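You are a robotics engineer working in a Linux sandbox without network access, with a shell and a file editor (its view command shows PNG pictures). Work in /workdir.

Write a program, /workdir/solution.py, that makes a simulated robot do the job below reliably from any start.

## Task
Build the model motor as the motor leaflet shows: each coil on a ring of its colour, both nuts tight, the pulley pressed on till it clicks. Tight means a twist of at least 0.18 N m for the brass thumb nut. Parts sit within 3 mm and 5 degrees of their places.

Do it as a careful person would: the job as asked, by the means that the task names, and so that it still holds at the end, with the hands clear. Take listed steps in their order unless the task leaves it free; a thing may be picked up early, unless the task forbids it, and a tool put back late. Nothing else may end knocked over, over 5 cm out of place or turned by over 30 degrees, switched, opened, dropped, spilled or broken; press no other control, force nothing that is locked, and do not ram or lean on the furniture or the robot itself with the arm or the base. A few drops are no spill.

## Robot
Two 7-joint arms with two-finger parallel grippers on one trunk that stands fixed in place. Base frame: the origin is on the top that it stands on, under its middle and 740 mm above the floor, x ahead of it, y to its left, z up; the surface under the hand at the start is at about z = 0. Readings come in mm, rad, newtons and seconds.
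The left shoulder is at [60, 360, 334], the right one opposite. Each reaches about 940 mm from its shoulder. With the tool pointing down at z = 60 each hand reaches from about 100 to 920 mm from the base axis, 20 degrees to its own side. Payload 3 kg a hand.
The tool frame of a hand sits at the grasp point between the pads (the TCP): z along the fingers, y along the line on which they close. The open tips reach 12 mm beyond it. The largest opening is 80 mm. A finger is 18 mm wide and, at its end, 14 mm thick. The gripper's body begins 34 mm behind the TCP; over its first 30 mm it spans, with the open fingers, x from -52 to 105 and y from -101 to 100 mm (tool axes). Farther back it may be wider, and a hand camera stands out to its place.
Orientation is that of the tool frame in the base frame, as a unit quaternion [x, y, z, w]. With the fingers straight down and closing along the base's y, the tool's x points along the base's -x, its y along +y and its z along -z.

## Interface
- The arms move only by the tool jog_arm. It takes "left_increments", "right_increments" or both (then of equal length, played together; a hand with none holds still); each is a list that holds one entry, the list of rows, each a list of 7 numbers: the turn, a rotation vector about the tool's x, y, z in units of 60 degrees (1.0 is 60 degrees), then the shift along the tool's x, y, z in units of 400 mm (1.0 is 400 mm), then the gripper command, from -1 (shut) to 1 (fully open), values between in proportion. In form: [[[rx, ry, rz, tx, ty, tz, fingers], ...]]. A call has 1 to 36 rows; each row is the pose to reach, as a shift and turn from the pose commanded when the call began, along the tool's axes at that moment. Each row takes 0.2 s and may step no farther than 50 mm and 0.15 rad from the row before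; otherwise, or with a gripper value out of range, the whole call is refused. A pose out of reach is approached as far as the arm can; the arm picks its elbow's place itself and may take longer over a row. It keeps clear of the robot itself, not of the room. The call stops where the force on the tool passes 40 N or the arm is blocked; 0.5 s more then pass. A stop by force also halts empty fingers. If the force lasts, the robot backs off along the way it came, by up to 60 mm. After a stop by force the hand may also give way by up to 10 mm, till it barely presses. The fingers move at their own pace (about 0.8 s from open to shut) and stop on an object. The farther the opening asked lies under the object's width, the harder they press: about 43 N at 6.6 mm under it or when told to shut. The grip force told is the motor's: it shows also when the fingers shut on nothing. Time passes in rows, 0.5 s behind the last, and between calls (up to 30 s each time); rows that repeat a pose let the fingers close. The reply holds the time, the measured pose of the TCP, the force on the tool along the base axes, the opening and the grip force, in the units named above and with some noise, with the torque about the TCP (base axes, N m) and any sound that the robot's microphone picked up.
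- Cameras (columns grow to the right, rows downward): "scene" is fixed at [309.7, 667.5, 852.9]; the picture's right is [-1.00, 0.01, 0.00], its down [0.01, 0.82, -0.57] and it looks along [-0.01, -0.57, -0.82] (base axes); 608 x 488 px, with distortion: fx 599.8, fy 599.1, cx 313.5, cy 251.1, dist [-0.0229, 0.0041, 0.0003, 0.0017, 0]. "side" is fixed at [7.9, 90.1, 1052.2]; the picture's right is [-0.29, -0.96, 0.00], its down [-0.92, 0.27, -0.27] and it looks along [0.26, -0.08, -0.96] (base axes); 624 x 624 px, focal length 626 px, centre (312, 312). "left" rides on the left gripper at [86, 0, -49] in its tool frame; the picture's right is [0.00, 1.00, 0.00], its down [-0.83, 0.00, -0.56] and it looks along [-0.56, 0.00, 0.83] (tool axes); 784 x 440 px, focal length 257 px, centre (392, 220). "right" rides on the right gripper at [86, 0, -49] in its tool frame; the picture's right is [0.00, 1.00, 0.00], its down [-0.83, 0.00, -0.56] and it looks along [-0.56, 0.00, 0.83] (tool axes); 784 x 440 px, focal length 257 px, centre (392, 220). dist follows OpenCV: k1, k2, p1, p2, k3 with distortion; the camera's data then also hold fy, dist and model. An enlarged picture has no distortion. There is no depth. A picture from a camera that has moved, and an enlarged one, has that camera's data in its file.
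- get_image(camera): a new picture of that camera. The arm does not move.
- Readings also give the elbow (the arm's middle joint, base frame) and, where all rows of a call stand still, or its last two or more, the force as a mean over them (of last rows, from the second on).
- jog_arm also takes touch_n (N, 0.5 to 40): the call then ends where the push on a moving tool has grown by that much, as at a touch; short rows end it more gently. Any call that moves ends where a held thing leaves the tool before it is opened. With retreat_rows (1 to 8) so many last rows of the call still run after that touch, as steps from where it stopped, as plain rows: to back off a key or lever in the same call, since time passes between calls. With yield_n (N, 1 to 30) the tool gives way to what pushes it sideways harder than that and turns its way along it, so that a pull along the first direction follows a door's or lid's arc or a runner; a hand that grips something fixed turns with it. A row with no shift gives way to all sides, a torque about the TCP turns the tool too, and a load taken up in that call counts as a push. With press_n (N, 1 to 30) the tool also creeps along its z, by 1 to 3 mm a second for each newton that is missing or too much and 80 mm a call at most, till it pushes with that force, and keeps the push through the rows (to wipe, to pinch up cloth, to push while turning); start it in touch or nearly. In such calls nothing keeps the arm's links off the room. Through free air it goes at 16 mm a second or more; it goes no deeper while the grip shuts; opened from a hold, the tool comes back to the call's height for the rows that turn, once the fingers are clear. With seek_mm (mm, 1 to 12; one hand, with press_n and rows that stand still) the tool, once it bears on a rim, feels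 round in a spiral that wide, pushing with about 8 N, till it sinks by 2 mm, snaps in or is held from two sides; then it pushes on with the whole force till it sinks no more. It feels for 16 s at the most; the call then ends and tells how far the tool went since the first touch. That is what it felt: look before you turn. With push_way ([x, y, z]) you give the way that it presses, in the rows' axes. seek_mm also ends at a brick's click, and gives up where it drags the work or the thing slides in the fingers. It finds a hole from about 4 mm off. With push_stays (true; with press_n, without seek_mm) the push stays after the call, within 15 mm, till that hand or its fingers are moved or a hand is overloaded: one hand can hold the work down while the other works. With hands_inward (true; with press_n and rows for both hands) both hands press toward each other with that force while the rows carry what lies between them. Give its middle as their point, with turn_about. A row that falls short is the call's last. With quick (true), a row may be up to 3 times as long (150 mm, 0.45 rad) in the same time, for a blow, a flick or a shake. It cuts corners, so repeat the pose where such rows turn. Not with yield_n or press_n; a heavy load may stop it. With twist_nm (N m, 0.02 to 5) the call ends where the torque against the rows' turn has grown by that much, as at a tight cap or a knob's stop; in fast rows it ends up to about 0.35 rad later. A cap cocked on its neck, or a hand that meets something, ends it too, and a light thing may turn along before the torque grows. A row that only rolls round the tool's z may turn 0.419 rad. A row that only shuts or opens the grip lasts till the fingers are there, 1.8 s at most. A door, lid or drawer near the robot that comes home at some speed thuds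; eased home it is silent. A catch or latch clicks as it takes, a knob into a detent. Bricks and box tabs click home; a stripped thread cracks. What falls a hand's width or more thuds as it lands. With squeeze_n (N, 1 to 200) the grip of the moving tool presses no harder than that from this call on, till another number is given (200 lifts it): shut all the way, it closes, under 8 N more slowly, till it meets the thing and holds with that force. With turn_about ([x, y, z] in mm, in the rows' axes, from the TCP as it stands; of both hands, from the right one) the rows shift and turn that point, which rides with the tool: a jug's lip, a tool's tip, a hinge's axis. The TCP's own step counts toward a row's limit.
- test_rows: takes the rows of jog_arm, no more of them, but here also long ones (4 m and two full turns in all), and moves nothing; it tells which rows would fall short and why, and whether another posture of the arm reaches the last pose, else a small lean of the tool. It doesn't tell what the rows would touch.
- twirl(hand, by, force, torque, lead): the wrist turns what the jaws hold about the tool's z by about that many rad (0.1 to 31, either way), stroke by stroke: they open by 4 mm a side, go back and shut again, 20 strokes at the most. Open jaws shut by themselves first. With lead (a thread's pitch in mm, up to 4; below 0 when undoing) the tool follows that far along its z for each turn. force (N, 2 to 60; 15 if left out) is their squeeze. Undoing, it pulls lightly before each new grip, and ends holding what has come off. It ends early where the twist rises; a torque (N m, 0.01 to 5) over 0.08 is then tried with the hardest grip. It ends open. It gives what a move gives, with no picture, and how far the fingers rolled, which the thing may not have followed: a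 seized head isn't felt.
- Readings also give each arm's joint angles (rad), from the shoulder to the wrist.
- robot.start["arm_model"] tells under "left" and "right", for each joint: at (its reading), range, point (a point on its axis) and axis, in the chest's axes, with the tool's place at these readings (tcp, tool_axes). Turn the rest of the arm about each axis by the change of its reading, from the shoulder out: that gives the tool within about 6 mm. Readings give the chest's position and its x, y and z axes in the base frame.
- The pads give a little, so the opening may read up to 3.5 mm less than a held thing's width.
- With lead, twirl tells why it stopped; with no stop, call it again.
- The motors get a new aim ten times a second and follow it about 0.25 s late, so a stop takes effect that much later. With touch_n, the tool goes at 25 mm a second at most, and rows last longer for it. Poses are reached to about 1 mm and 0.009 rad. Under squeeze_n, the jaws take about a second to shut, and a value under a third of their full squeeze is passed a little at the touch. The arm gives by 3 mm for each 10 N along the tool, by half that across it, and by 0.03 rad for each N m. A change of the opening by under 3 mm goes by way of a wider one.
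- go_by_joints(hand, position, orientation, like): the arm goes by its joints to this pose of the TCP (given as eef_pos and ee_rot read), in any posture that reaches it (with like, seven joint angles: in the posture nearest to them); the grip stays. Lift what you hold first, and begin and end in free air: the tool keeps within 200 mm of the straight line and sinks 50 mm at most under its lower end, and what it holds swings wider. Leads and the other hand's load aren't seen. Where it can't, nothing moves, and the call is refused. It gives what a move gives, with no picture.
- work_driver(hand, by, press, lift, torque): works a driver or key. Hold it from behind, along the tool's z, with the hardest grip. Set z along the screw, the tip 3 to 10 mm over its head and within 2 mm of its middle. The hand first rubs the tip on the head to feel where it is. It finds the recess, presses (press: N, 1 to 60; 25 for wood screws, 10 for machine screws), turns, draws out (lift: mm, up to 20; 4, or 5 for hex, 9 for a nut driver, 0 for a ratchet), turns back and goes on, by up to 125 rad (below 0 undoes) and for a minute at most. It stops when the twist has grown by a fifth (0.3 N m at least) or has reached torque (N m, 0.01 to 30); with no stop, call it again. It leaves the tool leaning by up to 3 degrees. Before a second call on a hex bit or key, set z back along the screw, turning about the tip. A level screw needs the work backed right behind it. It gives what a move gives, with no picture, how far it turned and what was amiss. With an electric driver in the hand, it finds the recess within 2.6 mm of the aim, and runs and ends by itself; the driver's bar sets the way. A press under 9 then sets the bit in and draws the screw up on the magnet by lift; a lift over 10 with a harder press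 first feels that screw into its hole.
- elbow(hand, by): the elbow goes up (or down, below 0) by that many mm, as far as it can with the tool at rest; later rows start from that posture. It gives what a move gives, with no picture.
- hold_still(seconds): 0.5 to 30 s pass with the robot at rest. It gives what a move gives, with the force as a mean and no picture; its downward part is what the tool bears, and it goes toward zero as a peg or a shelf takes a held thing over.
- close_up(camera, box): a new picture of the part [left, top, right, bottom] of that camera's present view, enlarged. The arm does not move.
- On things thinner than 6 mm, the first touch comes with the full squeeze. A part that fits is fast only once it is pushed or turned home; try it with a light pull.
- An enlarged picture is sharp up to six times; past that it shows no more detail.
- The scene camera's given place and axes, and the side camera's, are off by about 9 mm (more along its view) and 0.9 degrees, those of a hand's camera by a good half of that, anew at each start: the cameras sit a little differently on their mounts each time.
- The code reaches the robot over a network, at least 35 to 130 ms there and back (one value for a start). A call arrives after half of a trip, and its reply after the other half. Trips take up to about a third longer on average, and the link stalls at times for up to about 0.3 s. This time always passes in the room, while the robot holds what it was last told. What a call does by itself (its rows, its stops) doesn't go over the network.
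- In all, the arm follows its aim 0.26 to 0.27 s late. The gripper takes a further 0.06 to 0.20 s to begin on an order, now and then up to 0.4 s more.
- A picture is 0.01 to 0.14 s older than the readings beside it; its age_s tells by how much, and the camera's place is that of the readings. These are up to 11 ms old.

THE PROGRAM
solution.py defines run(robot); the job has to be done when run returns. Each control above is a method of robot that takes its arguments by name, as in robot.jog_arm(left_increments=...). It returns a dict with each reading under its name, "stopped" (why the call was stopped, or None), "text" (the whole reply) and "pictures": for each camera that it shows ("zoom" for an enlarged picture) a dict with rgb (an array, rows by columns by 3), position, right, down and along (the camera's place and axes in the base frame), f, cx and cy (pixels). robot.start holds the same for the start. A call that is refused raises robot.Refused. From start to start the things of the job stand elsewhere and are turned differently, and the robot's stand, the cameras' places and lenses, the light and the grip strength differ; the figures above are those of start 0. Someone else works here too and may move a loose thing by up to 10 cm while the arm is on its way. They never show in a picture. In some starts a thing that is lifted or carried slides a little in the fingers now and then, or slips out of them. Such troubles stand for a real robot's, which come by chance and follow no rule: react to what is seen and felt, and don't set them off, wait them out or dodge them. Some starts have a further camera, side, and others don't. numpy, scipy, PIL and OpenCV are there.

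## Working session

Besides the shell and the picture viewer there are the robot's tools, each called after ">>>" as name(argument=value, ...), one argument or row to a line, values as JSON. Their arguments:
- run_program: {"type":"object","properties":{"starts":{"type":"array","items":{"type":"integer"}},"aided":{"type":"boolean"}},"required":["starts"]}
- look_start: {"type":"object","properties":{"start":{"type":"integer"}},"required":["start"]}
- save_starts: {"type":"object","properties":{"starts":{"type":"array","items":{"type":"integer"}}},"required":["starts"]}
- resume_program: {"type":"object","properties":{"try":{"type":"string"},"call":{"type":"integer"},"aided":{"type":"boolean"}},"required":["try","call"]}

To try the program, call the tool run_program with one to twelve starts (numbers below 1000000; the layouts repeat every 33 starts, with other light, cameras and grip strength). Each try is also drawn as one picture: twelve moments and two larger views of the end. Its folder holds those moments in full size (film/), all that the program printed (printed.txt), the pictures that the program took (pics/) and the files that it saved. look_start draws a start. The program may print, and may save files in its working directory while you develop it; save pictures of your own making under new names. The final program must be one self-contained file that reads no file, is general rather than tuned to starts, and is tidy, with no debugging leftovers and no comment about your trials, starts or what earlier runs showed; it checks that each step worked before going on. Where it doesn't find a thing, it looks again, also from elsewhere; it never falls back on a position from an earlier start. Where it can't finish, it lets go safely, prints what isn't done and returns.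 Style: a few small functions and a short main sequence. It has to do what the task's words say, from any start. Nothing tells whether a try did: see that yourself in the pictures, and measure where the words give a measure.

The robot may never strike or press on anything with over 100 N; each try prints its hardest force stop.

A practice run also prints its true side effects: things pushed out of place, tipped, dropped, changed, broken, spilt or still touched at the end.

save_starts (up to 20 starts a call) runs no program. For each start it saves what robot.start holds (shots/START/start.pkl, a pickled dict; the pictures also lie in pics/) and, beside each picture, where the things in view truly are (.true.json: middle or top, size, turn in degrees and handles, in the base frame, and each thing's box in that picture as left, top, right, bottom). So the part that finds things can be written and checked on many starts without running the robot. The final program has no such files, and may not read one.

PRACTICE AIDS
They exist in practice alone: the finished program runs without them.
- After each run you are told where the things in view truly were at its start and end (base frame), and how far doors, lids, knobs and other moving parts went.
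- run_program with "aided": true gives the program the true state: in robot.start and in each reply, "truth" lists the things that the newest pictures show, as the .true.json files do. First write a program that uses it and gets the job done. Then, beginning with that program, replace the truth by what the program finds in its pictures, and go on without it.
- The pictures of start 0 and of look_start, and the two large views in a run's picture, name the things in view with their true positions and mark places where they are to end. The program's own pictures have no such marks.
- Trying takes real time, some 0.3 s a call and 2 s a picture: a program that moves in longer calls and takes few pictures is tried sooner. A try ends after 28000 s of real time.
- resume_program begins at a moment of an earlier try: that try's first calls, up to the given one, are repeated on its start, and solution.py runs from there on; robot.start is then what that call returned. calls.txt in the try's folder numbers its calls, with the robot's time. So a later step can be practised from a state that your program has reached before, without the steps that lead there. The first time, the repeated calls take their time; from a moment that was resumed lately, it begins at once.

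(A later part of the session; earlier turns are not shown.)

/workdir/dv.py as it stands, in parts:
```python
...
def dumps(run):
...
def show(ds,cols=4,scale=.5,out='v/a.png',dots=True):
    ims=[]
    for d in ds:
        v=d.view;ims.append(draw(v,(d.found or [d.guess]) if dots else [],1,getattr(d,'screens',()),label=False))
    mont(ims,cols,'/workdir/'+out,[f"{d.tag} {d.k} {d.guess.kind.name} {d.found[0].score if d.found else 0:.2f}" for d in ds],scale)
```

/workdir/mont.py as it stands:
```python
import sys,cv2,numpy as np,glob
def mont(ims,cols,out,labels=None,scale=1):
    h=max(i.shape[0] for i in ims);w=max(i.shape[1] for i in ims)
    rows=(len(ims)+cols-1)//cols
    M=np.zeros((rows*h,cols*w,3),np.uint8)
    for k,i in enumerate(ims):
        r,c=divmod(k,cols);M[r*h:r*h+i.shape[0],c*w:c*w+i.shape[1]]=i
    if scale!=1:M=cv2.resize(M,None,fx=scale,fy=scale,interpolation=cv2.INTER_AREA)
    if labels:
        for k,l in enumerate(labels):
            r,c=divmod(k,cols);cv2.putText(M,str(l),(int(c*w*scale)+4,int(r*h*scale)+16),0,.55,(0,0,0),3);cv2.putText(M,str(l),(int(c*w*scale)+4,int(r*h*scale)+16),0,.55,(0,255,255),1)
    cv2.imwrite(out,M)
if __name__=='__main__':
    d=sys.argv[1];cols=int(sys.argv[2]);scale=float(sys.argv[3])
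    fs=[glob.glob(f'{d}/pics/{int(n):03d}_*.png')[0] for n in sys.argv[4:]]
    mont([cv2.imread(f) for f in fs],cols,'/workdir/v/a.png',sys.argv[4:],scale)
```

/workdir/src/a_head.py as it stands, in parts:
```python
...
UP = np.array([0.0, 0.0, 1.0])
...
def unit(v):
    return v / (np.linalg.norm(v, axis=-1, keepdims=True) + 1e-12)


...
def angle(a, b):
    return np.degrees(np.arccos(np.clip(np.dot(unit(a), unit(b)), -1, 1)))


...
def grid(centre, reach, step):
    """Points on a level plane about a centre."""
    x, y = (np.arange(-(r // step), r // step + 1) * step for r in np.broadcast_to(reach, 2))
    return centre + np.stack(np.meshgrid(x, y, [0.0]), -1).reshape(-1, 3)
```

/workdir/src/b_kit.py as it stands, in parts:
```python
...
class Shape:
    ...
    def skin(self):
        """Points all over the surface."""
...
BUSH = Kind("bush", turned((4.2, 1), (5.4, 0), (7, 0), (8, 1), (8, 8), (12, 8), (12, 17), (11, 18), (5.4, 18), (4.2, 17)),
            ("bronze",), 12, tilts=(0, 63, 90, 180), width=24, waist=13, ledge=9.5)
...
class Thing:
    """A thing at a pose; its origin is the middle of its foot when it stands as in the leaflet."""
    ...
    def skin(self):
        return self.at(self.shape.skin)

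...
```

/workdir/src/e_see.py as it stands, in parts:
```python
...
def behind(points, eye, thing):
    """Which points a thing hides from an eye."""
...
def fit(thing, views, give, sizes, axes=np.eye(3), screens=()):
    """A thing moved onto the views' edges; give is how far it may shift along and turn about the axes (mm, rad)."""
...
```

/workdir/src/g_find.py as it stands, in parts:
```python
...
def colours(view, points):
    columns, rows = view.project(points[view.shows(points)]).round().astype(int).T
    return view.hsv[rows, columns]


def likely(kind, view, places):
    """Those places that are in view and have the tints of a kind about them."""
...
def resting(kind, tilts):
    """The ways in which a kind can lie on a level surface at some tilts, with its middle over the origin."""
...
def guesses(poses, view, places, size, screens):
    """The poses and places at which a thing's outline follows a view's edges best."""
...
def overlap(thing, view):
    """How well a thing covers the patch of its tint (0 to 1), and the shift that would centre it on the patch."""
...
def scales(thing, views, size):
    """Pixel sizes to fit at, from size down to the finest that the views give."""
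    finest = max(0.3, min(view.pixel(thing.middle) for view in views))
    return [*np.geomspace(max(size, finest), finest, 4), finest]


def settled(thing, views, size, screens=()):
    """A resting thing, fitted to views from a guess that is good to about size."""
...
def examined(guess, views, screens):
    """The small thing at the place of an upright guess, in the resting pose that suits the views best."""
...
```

```bash
cd /workdir && cat src/i_handle.py; cat dv.py
```

```text
# ---------------------------------------------------------------- taking and putting down

TILTS = (0, 15, -15, 30, -30, 48)  # at which a hand can work just over the table
SPARE = 10.0  # the fingers open so much wider than a part
HOVER = 22.0  # a held part is looked at this far over the place where it enters


@dataclass(eq=False)
class Step:
    """A part of the leaflet: its seat on the base plate, and the height of its foot as it begins to enter."""
    kind: Kind
    seat: np.ndarray
    entry: float

    def done(self, motor):
        """The part as it is to sit."""
        return Thing(self.kind, motor.at(self.seat), motor.rot)


def grasps(hand, thing, bold=False):
    """The poses in which a hand could grip a thing; with bold ones the closing fingers shift or turn it a little."""
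    kind, plans = thing.kind, []
    level = abs(thing.axis[2]) > 0.97
    length = thing.rot[:, 1] if kind is BRIDGE else thing.axis
    bearing = np.degrees(np.arctan2(length[1], length[0]))
    yaws = range(0, 360, 10 if bold else 15) if level and kind is not BRIDGE else (bearing, bearing + 180)
    offsets = (0, 30, -30, 55, -55, 82, -82) if kind is BRIDGE else (0,)
    ends = [thing, thing.reversed()] if kind.reversible and not level else [thing]
    shifts = (0, 7, -7, 14, -14, 20, -20) if bold and (kind.small or kind is BRIDGE) else (0,)
    skews = (0, 20, -20, 35, -35) if bold and kind.small and not level else (0,)
    tips = [corners[:6] for corners in hand_boxes(kind.width)]
    floor = thing.skin[:, 2].min() + (kind.ledge if thing.axis[2] > 0.97 else 1.5)
    for yaw, tilt, offset, end, shift, skew in product(yaws, TILTS, offsets, ends, shifts, skews):
        rot = pointing(yaw, tilt)
        waist = end.at([0, offset, kind.waist])
        pos = waist - rot @ PAD
        pos[2] += max(0, floor - lowest(pos, rot, tips))
        held, rot = end.within(pos, rot), turn("z", skew) @ rot
        pos = waist + turn("z", skew) @ (pos - waist) + shift * rot[:, 1]
        cost = 0.2 * abs(tilt) * level + 0.08 * abs(offset) + abs(shift) + 0.5 * abs(skew) + 2 * (hand.pos[2] > 350)
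        opening = kind.width + (6 if bold else SPARE) + 2 * abs(shift) + 0.25 * abs(skew)
        plans.append(Plan(hand, pos, rot, pos + 90 * UP, cost, opening=opening, thing=thing, held=held))
    return [plan for plan in plans if kind.small or plan.room(thing.skin) > 1]


def placing(hand, held, goal, rise):
    """The pose of a hand that brings what it holds to a goal."""
    rot = goal.rot @ held.rot.T
    pos = goal.pos - rot @ held.pos
    return Plan(hand, pos, rot, pos + rise * UP, opening=held.kind.width + 5, thing=goal, held=held)


def placings(bench, hand, held, step):
    """The ways in which a hand could bring what it holds to its seat, the cheapest first."""
    if step.kind is NUT and angle(held.axis, -UP) > 4:
        return []
    goal, cloud = step.done(bench.motor), bench.cloud()
    plans = [placing(hand, held, replace(goal, rot=goal.rot @ turn("z", yaw)), step.entry - step.seat[2] + HOVER)
             for yaw in range(0, 360, 180 if step.kind is BRIDGE else 15)]
    return reachable(with_room(plans, cloud), cloud, 0.15 * (step.kind is NUT))


def leans(held):
    """How far from upright a held thing would be at each tilt of the hand."""
    return np.array([angle(pointing(0, tilt) @ held.axis, UP) for tilt in TILTS])


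def grasp_plans(bench, step, bold):
    """The ways to take a part for a step; the best are those from which it can go straight to its seat."""
    plans, onward = [], {}
    for thing in [thing for thing in bench.loose if thing.kind is step.kind]:
        cloud, own = bench.cloud(thing), [plan for hand in bench.hands for plan in grasps(hand, thing, bold)]
        plans += reachable(with_room(own, cloud), cloud)
    for plan in plans:
        key = plan.hand, *np.round(np.r_[plan.held.axis * 20, plan.held.pos / 4])
        if key not in onward:
            ways = placings(bench, plan.hand, plan.held, step)
            onward[key] = ways[0].cost if ways else 200 + 3 * leans(plan.held).min()
        plan.cost += onward[key]
    return sorted(plans, key=lambda plan: plan.cost)


def close_look(bench, hand, thing):
    """A loose thing as the hand's camera shows it from close by."""
    view = look(hand, thing.middle, 2.2 * np.ptp(thing.skin, axis=0).max() + 60)
    screens = [bench.motor, bench.stand] if bench.stand else [bench.motor]
    if thing.kind.small:
        places = grid(thing.middle * [1, 1, 0] + thing.skin[:, 2].min() * UP, 12, 2)
        found = search(thing.kind, [view], places, screens=screens)
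    else:
        found = [settled(thing, [view], 3.0, screens)]
    dump("close", [view], guess=thing, found=found, screens=screens)
    log("   close look", thing.kind.name, [(f.middle - thing.middle, round(angle(f.axis, UP)), round(f.score, 2)) for f in found])
    if not found or found[0].score < SURE:
        raise Trouble("it is no longer where it was")
    return found[0]


def fetch(bench, step):
    """Takes a part for a step, and tells which hand holds it."""
    for _ in range(3):
        for bold in (False, True):
            if plan := bench.arrive(grasp_plans(bench, step, bold)):
                break
        else:
            raise Trouble("no hand gets at it")
        log("   plan", plan.hand.side, "bold" * bold, "tilt", round(np.degrees(np.arcsin(plan.rot[2, 0]))), "cost", round(plan.cost), "open", plan.opening, plan.thing.middle)
        hand = plan.hand
        hand.lower(plan.pos + 40 * UP, plan.rot)
        seen = close_look(bench, hand, plan.thing)
        bench.loose[bench.loose.index(plan.thing)] = seen
        aim = min(grasps(hand, seen, bold), key=plan.apart)
        if plan.apart(aim) < 12:
            break
        hand.jog(plan.over)
    else:
        raise Trouble("it does not look the same twice")
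    hand.go(aim.pos + 25 * UP, aim.rot)
    hand.lower(aim.pos, aim.rot)
    hand.fingers(0)
    if not -4.5 < hand.width - step.kind.width < 1.5:
        raise Trouble("the fingers did not close on it")
    bench.loose.remove(seen)
    hand.held = aim.held.moved(hand.rot.T @ (aim.pos - hand.pos) * [1, 0, 1])
    hand.jog(aim.over, step=20)
    return hand


def free_spots(bench):
    """Places on the table near the motor with room about them, the roomiest first."""
    spots = grid(np.array([350.0, 0.7 * bench.motor.pos[1], 0.0]), (150, 330), 30)
    room = np.minimum(KDTree(bench.cloud()[:, :2]).query(spots[:, :2])[0], 100)
    cramp = sum(np.maximum(400 - gap(spots, hand.chain.shoulder), 0) for hand in bench.hands)
    merits = room - 0.5 * cramp - 0.05 * gap(spots, bench.motor.pos)
    marks = [Thing(BUSH, spot, score=merit) for spot, merit in zip(spots[room > 40], merits[room > 40])]
    return [mark.pos for mark in apart(marks, 70)[:5]]


def set_down(bench, hand):
    """Puts a held part on the table, as nearly upright as the hand can."""
    held, plans, cloud = hand.held, [], bench.cloud()
    tips = [corners[:6] for corners in hand_boxes(hand.width)]
    for (rank, spot), (tilt, lean) in product(enumerate(free_spots(bench)), zip(TILTS, leans(held))):
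        for yaw in range(0, 360, 30) if lean < leans(held).min() + 20 else ():
            rot = pointing(yaw, tilt)
            pos = spot - rot @ held.middle * [1, 1, 0]
            pos[2] = max(0.5 - (held.skin @ rot[2]).min(), 1.5 - lowest(np.zeros(3), rot, tips))
            plans.append(Plan(hand, pos, rot, pos + 80 * UP, 3 * rank + 2 * lean + 0.1 * abs(tilt),
                              opening=held.kind.width + SPARE))
    plan = bench.arrive(reachable(with_room(plans, cloud, 8), cloud))
    if not plan:
        raise Trouble("there is nowhere to put it down")
    hand.jog(plan.pos, plan.rot, step=10, touch_n=4)
    left = held.moved(hand.pos, hand.rot)
    hand.release()
    hand.jog(plan.pos + 40 * UP)
    bench.loose.append(min((pose.moved(left.middle * [1, 1, 0]) for pose in resting(left.kind, left.kind.tilts)),
                           key=lambda pose: angle(pose.axis, left.axis)))
    bench.loose[-1] = close_look(bench, hand, bench.loose[-1])
    hand.jog(plan.over)


# ---------------------------------------------------------------- putting parts on the motor

def in_hand(hand):
    """The held part in the tool frame, as the hand's camera shows it; between the pads it can slide and swing."""
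    held = hand.held.moved(hand.pos, hand.rot)
    view = look(hand, held.middle, 2 * np.ptp(held.skin, axis=0).max() + 40)
    seen = fit(held, [view], [2, 0.3, 2, 0.01, 0.1, 0.01], scales(held, [view], 1.5), hand.rot)
    new = seen.within(hand.pos, hand.rot)
    dump("hand", [view], guess=held, found=[seen])
    log("   in hand", new.pos - hand.held.pos, np.degrees(Rotation.from_matrix(new.rot @ hand.held.rot.T).as_rotvec()), round(seen.score, 2), "at", new.pos)
    return new if seen.score > 0.7 * SURE else hand.held


def line_up(bench, hand, step):
    """Brings the held part over its seat, by sight; gives the pose that seats it, or None if there is no way."""
    for _ in range(4):
        plan = bench.arrive(placings(bench, hand, hand.held, step))
        if not plan:
            return None
        goal, before = plan.thing.within(bench.motor.pos, bench.motor.rot), bench.motor
        hand.held = in_hand(hand)
        bench.motor = refound(bench.motor, [look(hand)], [hand.held.moved(hand.pos, hand.rot)])
        log("   motor", bench.motor.pos, bench.motor.pos - before.pos, round(np.degrees(np.arctan2(bench.motor.rot[1, 0], bench.motor.rot[0, 0])), 2), round(bench.motor.score, 2))
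        aim = placing(hand, hand.held, goal.moved(bench.motor.pos, bench.motor.rot), plan.over[2] - plan.pos[2])
        if plan.apart(aim) < 8:
            return aim
    raise Trouble("it does not stay over its seat")


def slide_on(hand, aim):
    """Lowers a part to its seat, feeling for the way in if it catches; True if it got there."""
    hand.jog(aim.pos - 6 * UP, aim.rot, step=5, touch_n=6)
    log("   depth", hand.pos - aim.pos)
    for _ in range(2):
        if hand.pos[2] > aim.pos[2] + 2:
            hand.jog(rest=3, press_n=12, seek_mm=3, push_way=(-hand.rot[2]).tolist())
            log("   SEEK depth", hand.pos - aim.pos)
    return hand.pos[2] < aim.pos[2] + 2


def screw_on(hand, aim):
    """Runs a nut down its stud and tightens it; True once it is tight on its seat."""
    hand.jog(aim.pos, aim.rot, step=5, touch_n=4)
    log("   depth", hand.pos - aim.pos)
    if hand.pos[2] > aim.pos[2] + 9.5:
        return False
    hand.held = None
    for _ in range(6):
        reply = hand.read(hand.robot.twirl(hand=hand.side, by=31, force=15, torque=0.3, lead=1.0))
        hand.opening = hand.width
        log("   depth", hand.pos - aim.pos)
        if "rose to the torque" in reply["text"]:
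            return True
    raise Trouble("it does not get tight")


def press_on(hand, aim):
    """Presses the pulley on, harder and harder; True once it clicks."""
    replies = [hand.jog(aim.pos - 3 * UP, aim.rot, step=5, touch_n=6)]
    for options in ({"press_n": 12, "seek_mm": 3}, {"press_n": 20}, {"press_n": 28}):
        log("   depth", hand.pos - aim.pos)
        if not any("snap" in reply["text"] for reply in replies):
            replies.append(hand.jog(rest=4, push_way=(-hand.rot[2]).tolist(), **options))
    return any("snap" in reply["text"] for reply in replies)


def put_on(bench, hand, step):
    """Puts the held part on the motor and lets go; False if the part is still in the hand."""
    for _ in range(3):
        aim = line_up(bench, hand, step)
        if not aim:
            break
        hand.go(aim.over - (HOVER - 4) * UP, aim.rot)
        if {NUT: screw_on, PULLEY: press_on}.get(step.kind, slide_on)(hand, aim):
            hand.release(5)
            hand.jog(hand.aim[0] + 45 * UP, step=25)
            return True
        hand.jog(hand.aim[0] + (aim.over - hand.pos)[2] * UP, step=15)
    return False


def sits(bench, hand, step):
    """Whether the hand's camera shows the part of a step on its seat."""
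    goal = step.done(bench.motor)
    view = look(hand, goal.middle, 2 * np.ptp(goal.skin, axis=0).max() + 60)
    seen = fit(goal, [view], [0.5, 0.5, 4, 0.05, 0.05, 0.005], scales(goal, [view], 1.5), screens=[bench.motor])
    dump("sits", [view], guess=goal, found=[seen], screens=[bench.motor])
    log("   sits", seen.pos - goal.pos, round(angle(seen.axis, UP), 1), round(seen.score, 2))
    return seen.score > 0.7 * SURE and np.linalg.norm(seen.middle - goal.middle) < 3 and angle(seen.axis, UP) < 5
"""offline access to the sources"""
import glob,pickle,json,sys,time
import numpy as np
np.set_printoptions(suppress=True,precision=2,linewidth=200)
for _f in sorted(glob.glob('/workdir/src/[a-z]_*.py')):
    exec(compile(open(_f).read(),_f,'exec'),globals())
def log(*a): print(*a)
def dump(*a,**k): pass
class Fake:
    def __init__(s,i): s.start=pickle.load(open(f'/workdir/shots/{i}/start.pkl','rb'))
def fake_hands(i=0):
    r=Fake(i);return [Hand(r,s) for s in('left','right')]
import cv2,os
from mont import mont
class H0:
    def __init__(s,mount=None): s.mount=np.zeros(6) if mount is None else np.array(mount,float);s.width=80.;s.white=np.ones(3)
_CAM=np.array([[0,1,0],[-0.8290,0,-0.5592],[-0.5592,0,0.8290]]).T
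def pic(f):
    j=json.load(open(f[:-4]+'.json'));j['rgb']=cv2.imread(f)[:,:,::-1].copy();return j
def view(f,hand=None,width=80.,n=None):
    if n is not None: f=glob.glob(f'/workdir/runs/{f}/pics/{n:03d}_*.png')[0]
    j=pic(f);h=hand or H0();A=Rotation.from_matrix(np.transpose([j[k] for k in('right','down','along')])).as_matrix()
    h.rot=A@_CAM.T;h.pos=np.array(j['position'])-h.rot@[86,0,-49];h.width=width
    v=View(j,h);v.name=f;return v
def draw(v,things,scale=1,screens=(),im=None,col=(0,255,0),label=True):
    if im is None: im=cv2.resize(v.rgb[:,:,::-1],None,fx=scale,fy=scale,interpolation=cv2.INTER_CUBIC)
    for t in things:
        p,n,l=outline(t,v,screens)
        for uv in (v.project(p)+.5)*scale-.5: cv2.circle(im,tuple(np.round(uv*8).astype(int).tolist()),6,col,-1,cv2.LINE_AA,3)
        if label and len(p): cv2.putText(im,f'{t.kind.name} {t.score:.2f}',tuple((v.project(p).max(0)*scale).astype(int).tolist()),0,.4,(0,255,255),1)
    return im
def crop(v,t,half,out=240,screens=(),dots=True):
    c=v.project(t.middle);r=half/v.pixel(t.middle);k=out/(2*r)
    M=np.array([[k,0,out/2-k*c[0]],[0,k,out/2-k*c[1]]]);im=cv2.warpAffine(v.rgb[:,:,::-1].copy(),M,(out,out),flags=cv2.INTER_CUBIC)
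    if dots:
        for uv in v.project(outline(t,v,screens)[0]): cv2.circle(im,tuple(np.round((M@[*uv,1])*8).astype(int).tolist()),7,(0,255,0),-1,cv2.LINE_AA,3)
    return im
KINDS={'bronze bush':BUSH,'brass thumb nut':NUT,'belt pulley':PULLEY,'spacer tube':SPACER,'magnet rotor':ROTOR,'bearing bridge':BRIDGE,**{k.name:k for k in COILS.values()}}
def true_things(i):
    from truth import things
    out=[]
    for t in things(i%33):
        k=KINDS.get(t['name'])
        if k:
            x=Thing(k,np.array([*t['centre'][:2],t['foot_top_z'][0]],float),turn('z',t['yaw']+90));x.t=t;out.append(x)
    return out
def load_survey(run,L=None,R=None):
    L=L or H0();R=R or H0();wide=[];tiles=[];h=None
    for f in sorted(glob.glob(f'/workdir/runs/{run}/pics/*.png')):
        b=os.path.basename(f)
        if b.startswith('000'):continue
        if 'zoom' not in b: h=L if 'left' in b else R;wide.append(view(f,h))
        else: tiles.append(view(f,h))
        if len(tiles)==18:break
    for h in(L,R):h.white=white_of([v for v in wide if v.hand is h])
    return wide,tiles
def plan_view(points,k=1.0):
    im=np.zeros((int(1050*k),int(2000*k),3),np.uint8);p=points[np.argsort(points[:,2])]
    ij=((p[:,:2]-CORNER)*k).astype(int);ok=((ij>=0)&(ij<im.shape[:2])).all(1);ij=ij[ok];z=p[ok,2]
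    c=cv2.applyColorMap((np.sqrt(np.clip((z+10)/300,0,1))*255).astype(np.uint8)[:,None],cv2.COLORMAP_TURBO)[:,0]
    for dx in(0,1):
        for dy in(0,1): im[np.minimum(ij[:,0]+dx,im.shape[0]-1),np.minimum(ij[:,1]+dy,im.shape[1]-1)]=c
    return im
STARTS=(34,38,40,53,55,54,62,42,36,39,52,64)

PLATES={34:(315,30),38:(315,30),40:(315,-70),53:(315,30),55:(265,-420),54:(315,-270),62:(265,-20),42:(315,-70),36:(315,130),39:(315,30),52:(315,230),64:(315,30)}
def calibrated(s):
    m=pickle.load(open('/workdir/v/mounts.pkl','rb'))[s];L,R=H0(m[0]),H0(m[1]);W,T=load_survey(f'019_start{s}',L,R)
    return L,R,W,T,Thing(PLATE,np.array([*PLATES[s],.3]))
KN={k.name:k for k in (*PARTS,PLATE,STAND)}
def dumps(run):
    files=[f for f in sorted(glob.glob(f'/workdir/runs/{run}/pics/*.png')) if not os.path.basename(f).startswith('000')]
    def th(x):
        if isinstance(x,list): return [th(y) for y in x]
        k=KN[x[0]]
        return Thing(replace(k,shape=Shape(*x[4])) if k is PLATE else k,x[1],x[2],x[3])
    class D:
        def __init__(s,tag,vs,ts): s.tag=tag;s.vs=vs;s.__dict__.update({k:th(t) for k,t in ts.items()});s.k=vs[0]['call']
        @property
        def view(s):
            d=s.vs[0];h=H0(d['mount']);h.white=d['white'];v=view(files[d['call']],h,d['width']);v.tool=d['tool'];assert np.allclose(v.place,d['place']);return v
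    return [D(*d) for d in pickle.load(open(f'/workdir/runs/{run}/dumps.pkl','rb'))]
def show(ds,cols=4,scale=.5,out='v/a.png',dots=True):
    ims=[]
    for d in ds:
        v=d.view;ims.append(draw(v,(d.found or [d.guess]) if dots else [],1,getattr(d,'screens',()),label=False))
    mont(ims,cols,'/workdir/'+out,[f"{d.tag} {d.k} {d.guess.kind.name} {d.found[0].score if d.found else 0:.2f}" for d in ds],scale)
```

View /workdir/start0/pics/000_scene.png

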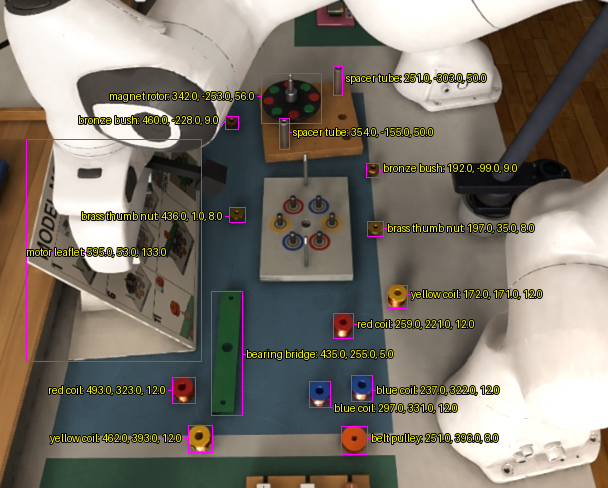

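```bash
cd /workdir && ls runs/ | tr '\n' ' '; cat lg.sh; cat ed.py; cat exp/f1.py; cat exp/b1.py; grep -v '^  #' runs/020_start8/log.txt | cut -c1-200 | head -120
```

```text
003_start0 004_start0 005_start0 006_start0 007_start0 007_start1 007_start11 007_start19 007_start20 007_start21 007_start22 007_start29 007_start4 007_start5 007_start7 007_start9 008_start0 009_start0 010_start0 011_start0 012_start0 013_start0 014_start0 015_start0 016_start0 017_start28 018_start0 019_start34 019_start36 019_start38 019_start39 019_start40 019_start42 019_start52 019_start53 019_start54 019_start55 019_start62 019_start64 020_start0 020_start8 021_start1 021_start20 021_start7 021_start8 #!/bin/bash
# lg.sh RUN PATTERN [before] [after] [width]
grep -v 'test_rows.*every row' runs/$1/log.txt | sed 's/np.float64//g;s/array//g;s/it found no way there; nothing moved//;s/the commanded pose is now the measured one//;s/go_by_joints/go/;s/jog_arm/jog/;s/ T-\?[0-9.]* / /' | grep -m${6:-1} -B${3:-5} -A${4:-3} -- "$2" | cut -c1-${5:-190}
def sub(f,a,b):
    f=[x for x in __import__('glob').glob('/workdir/src/*.py') if x.split('/')[-1].startswith(f+'_')][0] if len(f)==1 else f
    s=open(f).read();assert s.count(a)==1,(f,a,s.count(a));open(f,'w').write(s.replace(a,b))
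def between(f,a,b,new):
    f=[x for x in __import__('glob').glob('/workdir/src/*.py') if x.split('/')[-1].startswith(f+'_')][0] if len(f)==1 else f
    s=open(f).read();i=s.index(a);j=s.index(b,i+1) if b else len(s);open(f,'w').write(s[:i]+new+s[j:])
# offline feasibility of grasps and placings
import sys;sys.path.insert(0,'/workdir')
from dv import *
K={k.name:k for k in PARTS}
def bench(s):
    C,st,lo=pickle.load(open(f'v/B{s}.pkl','rb'));b=Bench(Fake(s%33))
    b.motor=Thing(PLATE,np.array([*PLATES[s],.3]));b.stand=Thing(STAND,*st);b.loose=[Thing(K[n],p,r) for n,p,r in lo];b.surroundings=np.vstack([b.surroundings,C]);return b
if __name__=='__main__':
  for s in map(int,sys.argv[1:]):
    b=bench(s);o=[];t=time.time()
    for step in leaflet(['yellow','blue','red']*2):
        pl=grasp_plans(b,step,False);bold=not pl
        if bold: pl=grasp_plans(b,step,True)
        if pl:
            p=pl[0];b.loose.remove(p.thing);tilt=np.degrees(np.arcsin(p.rot[2,0]))
            o.append(f"{step.kind.name[:3]}:{p.hand.side[0]}{tilt:.0f}/{p.cost:.0f}/{len(pl)}"+(f"BOLD{p.opening}" if bold else ""))
        else:
            o.append(f"{step.kind.name[:3]}:NONE");b.loose.remove([x for x in b.loose if x.kind is step.kind][0])
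        b.add(step.kind,step.seat)
    print(s,round(time.time()-t),' '.join(o),flush=True)
# builds offline benches from saved surveys
import sys;sys.path.insert(0,'/workdir')
from dv import *
for s in map(int,sys.argv[1:]):
    L,R,W,T,P=calibrated(s);b=Bench(Fake(s%33));b.motor=P
    t=time.time();take_stock(b,W,T);t1=time.time()
    pts=agreed_points(relief(W[:9])|relief(W[9:]));C=obstacles(pts,b.things())
    TT=true_things(s)
    print(s,round(t1-t),len(b.loose),round(b.stand.score,2),[ring_tint(T,P.at(c+20*UP))[0] for c in CORES],[(f.kind.name,f.middle) for f in b.loose if min(gap(x.t['centre'],f.middle) for x in TT if x.kind is f.kind)>3],len(C))
    pickle.dump((C,(b.stand.pos,b.stand.rot),[(f.kind.name,f.pos,f.rot) for f in b.loose]),open(f'v/B{s}.pkl','wb'))
===== bush 101
   close look bush [(array([-0.4,  0.1, -0. ]), 0, np.float64(0.79))]
   in hand [-0.3 -0.3  0.2] [-0.2 -0.3 -0. ] 0.7 at [-0.2 -0.3 21.7]
   motor [314.5  29.7  -0.1] [ 0.7 -0.1  0. ] -0.06 0.76
   depth [ 0.1  0.5 -0.5]
   sits [ 0.3  0.1 -0.7] 0.4 0.79
===== red coil 121
   close look red coil [(array([ 0.3, -0.1, -0. ]), 0, np.float64(0.9))]
   in hand [-0.3 -0.9  0.8] [ 0.2  0.9 -0. ] 0.65 at [-0.7 -0.9 26.1]
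   motor [314.3  29.1  -0. ] [-0.2 -0.6  0. ] -0.04 0.71
   depth [ 0.4 -0.2 -0.8]
   sits [ 0.6  0.3 -1.1] 0.9 0.79
===== red coil 139
   close look red coil [(array([ 0.5, -0.2, -0. ]), 0, np.float64(0.86))]
   in hand [-0.1  0.1 -0.1] [ 0.  -1.4 -0. ] 0.56 at [ 5.3  0.1 25.8]
   motor [314.4  29.9  -0.1] [ 0.1  0.8 -0. ] 0.02 0.68
   depth [ 0.8 -0.4  0.1]
   sits [-0.2  0.  -0.4] 1.5 0.77
===== yellow coil 161
   close look yellow coil [(array([ 0.9,  0.8, -0. ]), 0, np.float64(0.87))]
   in hand [-1.3 -0.4  0.9] [-0.1 -1.4 -0. ] 0.69 at [-2.2 -0.4 25.4]
   motor [314.5  30.   -0.2] [ 0.1  0.1 -0.1] -0.05 0.69
   depth [-0.1 -0.  -0.7]
   sits [ 0.1 -0.1 -0.9] 0.9 0.8
===== yellow coil 179
   close look yellow coil [(array([ 1.1,  0.5, -0. ]), 0, np.float64(0.86))]
   in hand [-1.7  0.2  0.6] [-0.1 -1.9 -0. ] 0.64 at [-2.2  0.2 23.3]
   motor [314.6  30.3  -0.2] [ 0.1  0.2 -0. ] 0.01 0.66
   depth [ 0.7 -0.2 -0.3]
   sits [ 0.  -0.4 -0.7] 1.5 0.78
===== blue coil 201
   close look blue coil [(array([ 1.1,  0.2, -0. ]), 0, np.float64(0.9))]
   in hand [-1.2 -0.4  1. ] [-0.  -0.7 -0. ] 0.72 at [-6.4 -0.4 26.9]
   motor [314.5  29.8  -0.2] [-0.1 -0.5  0. ] -0.02 0.75
   depth [ 0.6  0.1 -1.2]
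   sits [ 0.3  0.3 -0.8] 0.8 0.8
===== blue coil 221
   close look blue coil [(array([ 1.5,  0.4, -0. ]), 0, np.float64(0.9))]
TROUBLE the fingers did not close on it
   close look blue coil [(array([ 1.3,  0.5, -0. ]), 0, np.float64(0.85))]
   in hand [-2.  -0.2  0.8] [ 0.3 -1.4  0. ] 0.65 at [-2.6 -0.2 24.6]
   motor [314.5  30.2  -0.1] [0.7 0.4 0. ] 0.01 0.7
   depth [-0.8 -0.2 23.3]
   SEEK depth [-0.9  0.7 -0.7]
   sits [-0.1  0.5 -1. ] 0.5 0.82
===== rotor 294
   close look rotor [(array([-0.8,  0.5,  1.5]), 0, np.float64(0.79))]
   in hand [-0.2 -0.7 -0.3] [ 0.  -0.3  0. ] 0.69 at [ 0.7 -0.7 85. ]
   motor [313.8  29.6  -0.1] [-0.6 -0.6  0. ] -0.0 0.72
   depth [-0.   0.5 -0.6]
   sits [ 0.  -0.3 -0.4] 0.2 0.75
===== spacer 317
   close look spacer [(array([-0.1,  0.2, -0. ]), 0, np.float64(0.69))]
   in hand [-1.  -0.6  0.8] [ 0.1 -1.   0. ] 0.63 at [-1.5 -0.6 53.2]
   motor [313.8  28.9  -0.1] [-0.  -0.7 -0. ] 0.16 0.71
   depth [ 0.2  1.3 21.5]
   SEEK depth [-0.2  2.2 -0.8]
   sits [ 0.4 -1.  -1.3] 2.7 0.54
===== spacer 338
   close look spacer [(array([-1.3,  0.4, -0. ]), 0, np.float64(0.67))]
   in hand [ 0.3  0.9 -0. ] [-0.5 -0.1  0.3] 0.57 at [24.7  0.9 45.2]
   motor [313.   32.3  -0.1] [-0.8  3.4  0. ] 0.08 0.67
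   depth [ 0.3 -0.4  0.5]
   sits [-0.3 -0.6 -0.7] 0.3 0.63
===== bridge 357
   close look bridge [(array([ 0.4, -0.4, -0. ]), 0, np.float64(0.83))]
   in hand [ 1.2 -0.6 -0.3] [ 0.1 -0.4 -0.1] 0.79 at [ 0.6 -0.6 13.9]
   motor [313.8  30.6  -0.1] [ 0.7 -1.7 -0. ] 0.17 0.9
   depth [1.  0.9 0.5]
   sits [0.8 0.3 0.3] 0.5 0.81
===== bush 378
   close look bush [(array([-0.8,  0. , -0. ]), 0, np.float64(0.78))]
   in hand [-0.5 -0.7  0.3] [-0.2  0.   0. ] 0.69 at [-0.9 -0.7 21.1]
   motor [314.1  30.6  -0.1] [ 0.3 -0.  -0. ] 0.12 0.77
   depth [ 0.2 -0.5 -0.5]
   sits [-0.  -0.2  0.3] 0.3 0.82
===== nut 398
   close look nut [(array([1. , 0.4, 0. ]), 0, np.float64(0.74))]
   in hand [ 0.5 -0.1 -0.2] [ 0.   0.2 -0. ] 0.55 at [ 1.4 -0.1 16. ]
   motor [314.4  31.6  -0.2] [ 0.3  1.  -0.1] 0.28 0.73
   depth [0.2 0.6 6.5]
   depth [1.5 0.4 2.9]
   depth [ 0.9  0.8 -0.2]
   depth [1.3 0.3 0.3]
   sits [ 0.2  0.2 -0.3] 1.7 0.71
===== nut 419
TROUBLE no hand gets at it
TROUBLE no hand gets at it
TROUBLE no hand gets at it
TROUBLE no hand gets at it
TROUBLE no hand gets at it
TROUBLE no hand gets at it
TROUBLE no hand gets at it
TROUBLE no hand gets at it
cpu 221.644771105
```

```bash
cd /workdir && grep -v '^  #' runs/021_start20/log.txt | cut -c1-150 | sed 's/np.float64//g;s/array//g' | awk '/=====/{n++} n<2 || n>11' | head -70; python3 -c "
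from dv import *
D=dumps('021_start20')
ds=[d for d in D if d.tag=='close' and d.guess.kind is BUSH]
print([(d.k,len(d.found),d.guess.middle,round(angle(d.guess.axis,UP))) for d in ds])
show(ds[:9],3,.5)
"
```

```text
===== bush 102
   poor route right [ 150.2 -750.   380.3] [ 295.2 -326.4  113.7] 24.672883307737184 [(-17.82894662828469), (-17.82894662828469), 
   poor route right [ 150.2 -750.   380.3] [ 295.  -326.4  113.7] 19.761308973731484 [(-5.822155917369102), (-3.290700618708934), 
   plan left  tilt 48 cost 244 open 34.0 [ 240.3 -124.6   12. ]
   close look bush [(([1., 0., 0.]), 90, (0.71))]
   close look bush []
TROUBLE it is no longer where it was
   plan right  tilt 0 cost 20 open 34.0 [351.6 349.3   9. ]
   close look bush [(([-0. ,  0.2, -0. ]), 0, (0.73))]
TROUBLE it slipped out of the fingers
   poor route left [149.9 749.7 379.7] [ 295.2 -326.5  113.7] 19.848694790987498 [(-9.538897422575928), (-2.593168176096878), np.f
   poor route left [149.9 749.7 379.7] [ 295.4 -326.5  113.7] 24.80366490551395 [(-6.712630757666908), (1.8864468439000444), np.fl
   poor route left [149.9 749.7 379.7] [ 295.2 -326.5  113.7] 19.848694790987498 [(-6.0008806012650755), (0.8935610662369875), np.
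   poor route left [149.9 749.7 379.7] [ 295.  -325.1  113.7] 20.269879169788126 [(-12.734548329408787), (-4.12723333452673), np.f
   plan left  tilt -15 cost 36 open 34.0 [ 295.4 -325.7    9. ]
   close look bush [(([ 0.3, -0.8, -0. ]), 0, (0.78))]
   in hand [-0.3 -0.5  0.1] [-0.  -0.3  0. ] 0.7 at [ 5.2 -0.5 24. ]
   motor [315.5  30.3  -0.1] [ 0.1  0.5 -0.1] -0.02 0.72
   depth [-0.1  0.1  6.8]
   SEEK depth [-1.4 -0.2 -0.2]
   sits [-0.4  0.2 -0.7] 0.3 0.8
===== bush 462
   poor route right [ 150.1 -749.9  379.9] [343.9 359.5 105.7] 30.0 [(-18.562483734739214), (-5.820631662937233), (7.581
   plan right  tilt 15 cost 379 open 34.0 [347.2 356.1  12. ]
   close look bush []
TROUBLE it is no longer where it was
   plan right  tilt 15 cost 379 open 34.0 [347.2 356.   12. ]
   close look bush []
TROUBLE it is no longer where it was
   plan right  tilt 15 cost 379 open 34.0 [347.2 356.   12. ]
   close look bush []
TROUBLE it is no longer where it was
   plan right  tilt 15 cost 379 open 34.0 [347.3 356.2  12. ]
   close look bush []
TROUBLE it is no longer where it was
   plan right  tilt 15 cost 379 open 34.0 [347.1 356.2  12. ]
   close look bush []
TROUBLE it is no longer where it was
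   plan right  tilt 15 cost 379 open 34.0 [347.3 356.1  12. ]
   close look bush []
TROUBLE it is no longer where it was
   plan right  tilt 15 cost 379 open 34.0 [347.2 355.6  12. ]
   close look bush []
TROUBLE it is no longer where it was
   plan right  tilt 15 cost 379 open 34.0 [347.2 356.   12. ]
   close look bush []
TROUBLE it is no longer where it was
cpu 227.260293252
[(44, 1, array([ 240.27, -124.61,   12.  ]), 90), (45, 0, array([349.73, 350.52,   9.  ]), 0), (66, 1, array([351.6 , 349.33,   9.  ]), 0), (85, 1, array([ 295.35, -325.75,    9.  ]), 0), (129, 0, array([347.15, 356.09,  12.  ]), 90), (150, 0, array([347.19, 356.03,  12.  ]), 90), (169, 0, array([347.16, 355.99,  12.  ]), 90), (192, 0, array([347.32, 356.17,  12.  ]), 90), (213, 0, array([347.14, 356.19,  12.  ]), 90), (232, 0, array([347.32, 356.12,  12.  ]), 90), (255, 0, array([347.18, 355.64,  11.99]), 90), (276, 0, array([347.2 , 355.98,  12.  ]), 90)]
```

View /workdir/v/a.png

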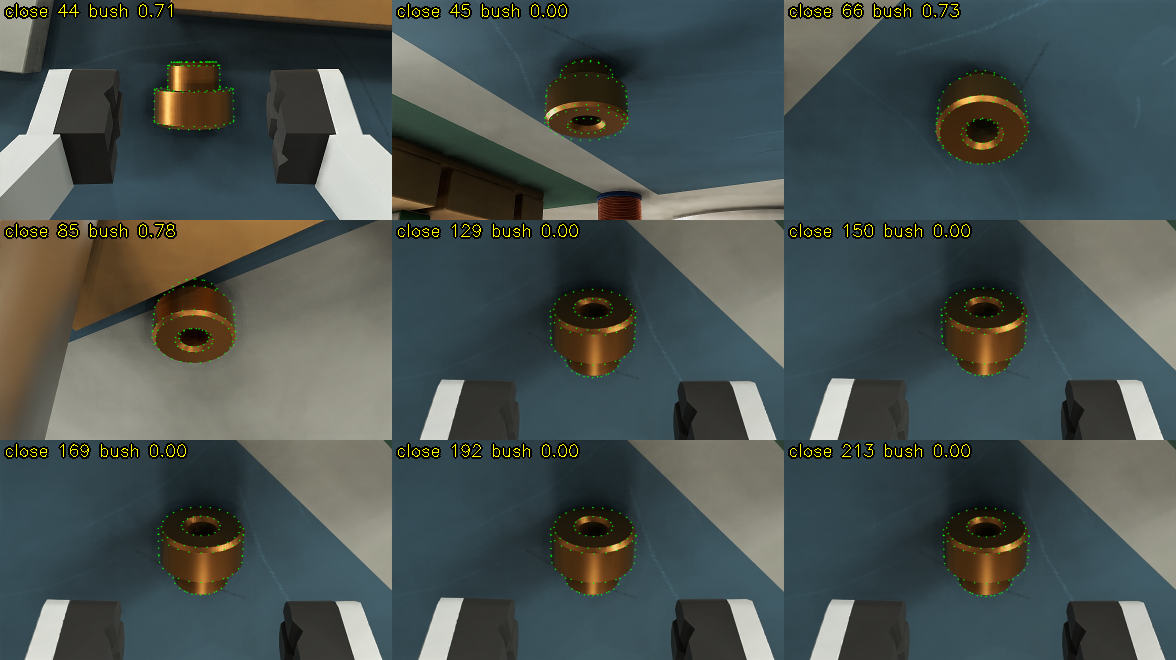

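```bash
cd /workdir && python3 -c "
from dv import *
D=dumps('021_start20')
for d in [d for d in D if d.k in (44,45,66,85,129)]:
    v=d.view;t=d.guess
    places = grid(t.middle * [1, 1, 0] + t.skin[:, 2].min() * UP, 12, 2)
    L=likely(BUSH,v,places)
    G=list(guesses(resting(BUSH,[0]),v,L,2.0,d.screens)) if len(L) else []
    s=settled(t,[v],1.4,d.screens); f=fit(t,[v],[8,8,.1,0,0,.2],scales(t,[v],1.4))
    e=examined(Thing(BUSH,t.middle*[1,1,0]),[v],d.screens)
    pts=t.skin[::3];pts=pts[~behind(pts+unit(v.eye-pts),v.eye,t)];h=colours(v,pts)
    print(d.k,len(places),len(L),[round(g.score,2) for g in G],'edge',round(f.score,2),'ov',round(overlap(f,v)[0],2),'exam',round(e.score,2),round(angle(e.axis,UP)),'hue',np.percentile(h[:,0],[10,30,50,70,90]),'sat',np.percentile(h[:,1],[10,30,50,70,90]),'val',np.percentile(h[:,2],[10,50,90]),v.hand.white)
"
```

```text
44 169 89 [np.float64(0.54), np.float64(0.55)] edge 0.67 ov 0.76 exam 0.71 90 hue [ 27.22  31.62  70.57 204.94 207.58] sat [0.14 0.43 0.46 0.59 0.75] val [0.11 0.19 0.35] [1.05 1.02 0.93]
45 169 0 [] edge 0.78 ov 0.33 exam 0.56 0 hue [ 27.12  41.33  46.66 194.37 209.4 ] sat [0.12 0.2  0.44 0.65 0.72] val [0.08 0.28 0.48] [1.05 1.02 0.93]
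66 169 119 [np.float64(0.63), np.float64(0.64), np.float64(0.75), np.float64(0.81)] edge 0.81 ov 0.65 exam 0.73 0 hue [ 26.83  30.4   96.61 203.97 206.41] sat [0.15 0.35 0.43 0.59 0.7 ] val [0.17 0.24 0.53] [1.03 1.02 0.95]
85 169 155 [np.float64(0.62), np.float64(0.59), np.float64(0.38)] edge 0.75 ov 0.82 exam 0.78 0 hue [ 25.06  26.27  27.76  31.67 167.88] sat [0.08 0.42 0.57 0.71 0.94] val [0.1  0.31 0.47] [1.05 1.02 0.93]
129 169 106 [np.float64(0.59), np.float64(0.31)] edge 0.74 ov 0.62 exam 0.44 63 hue [ 26.71  30.46  70.41 202.67 205.51] sat [0.25 0.32 0.39 0.63 0.73] val [0.14 0.31 0.39] [1.03 1.02 0.95]
```

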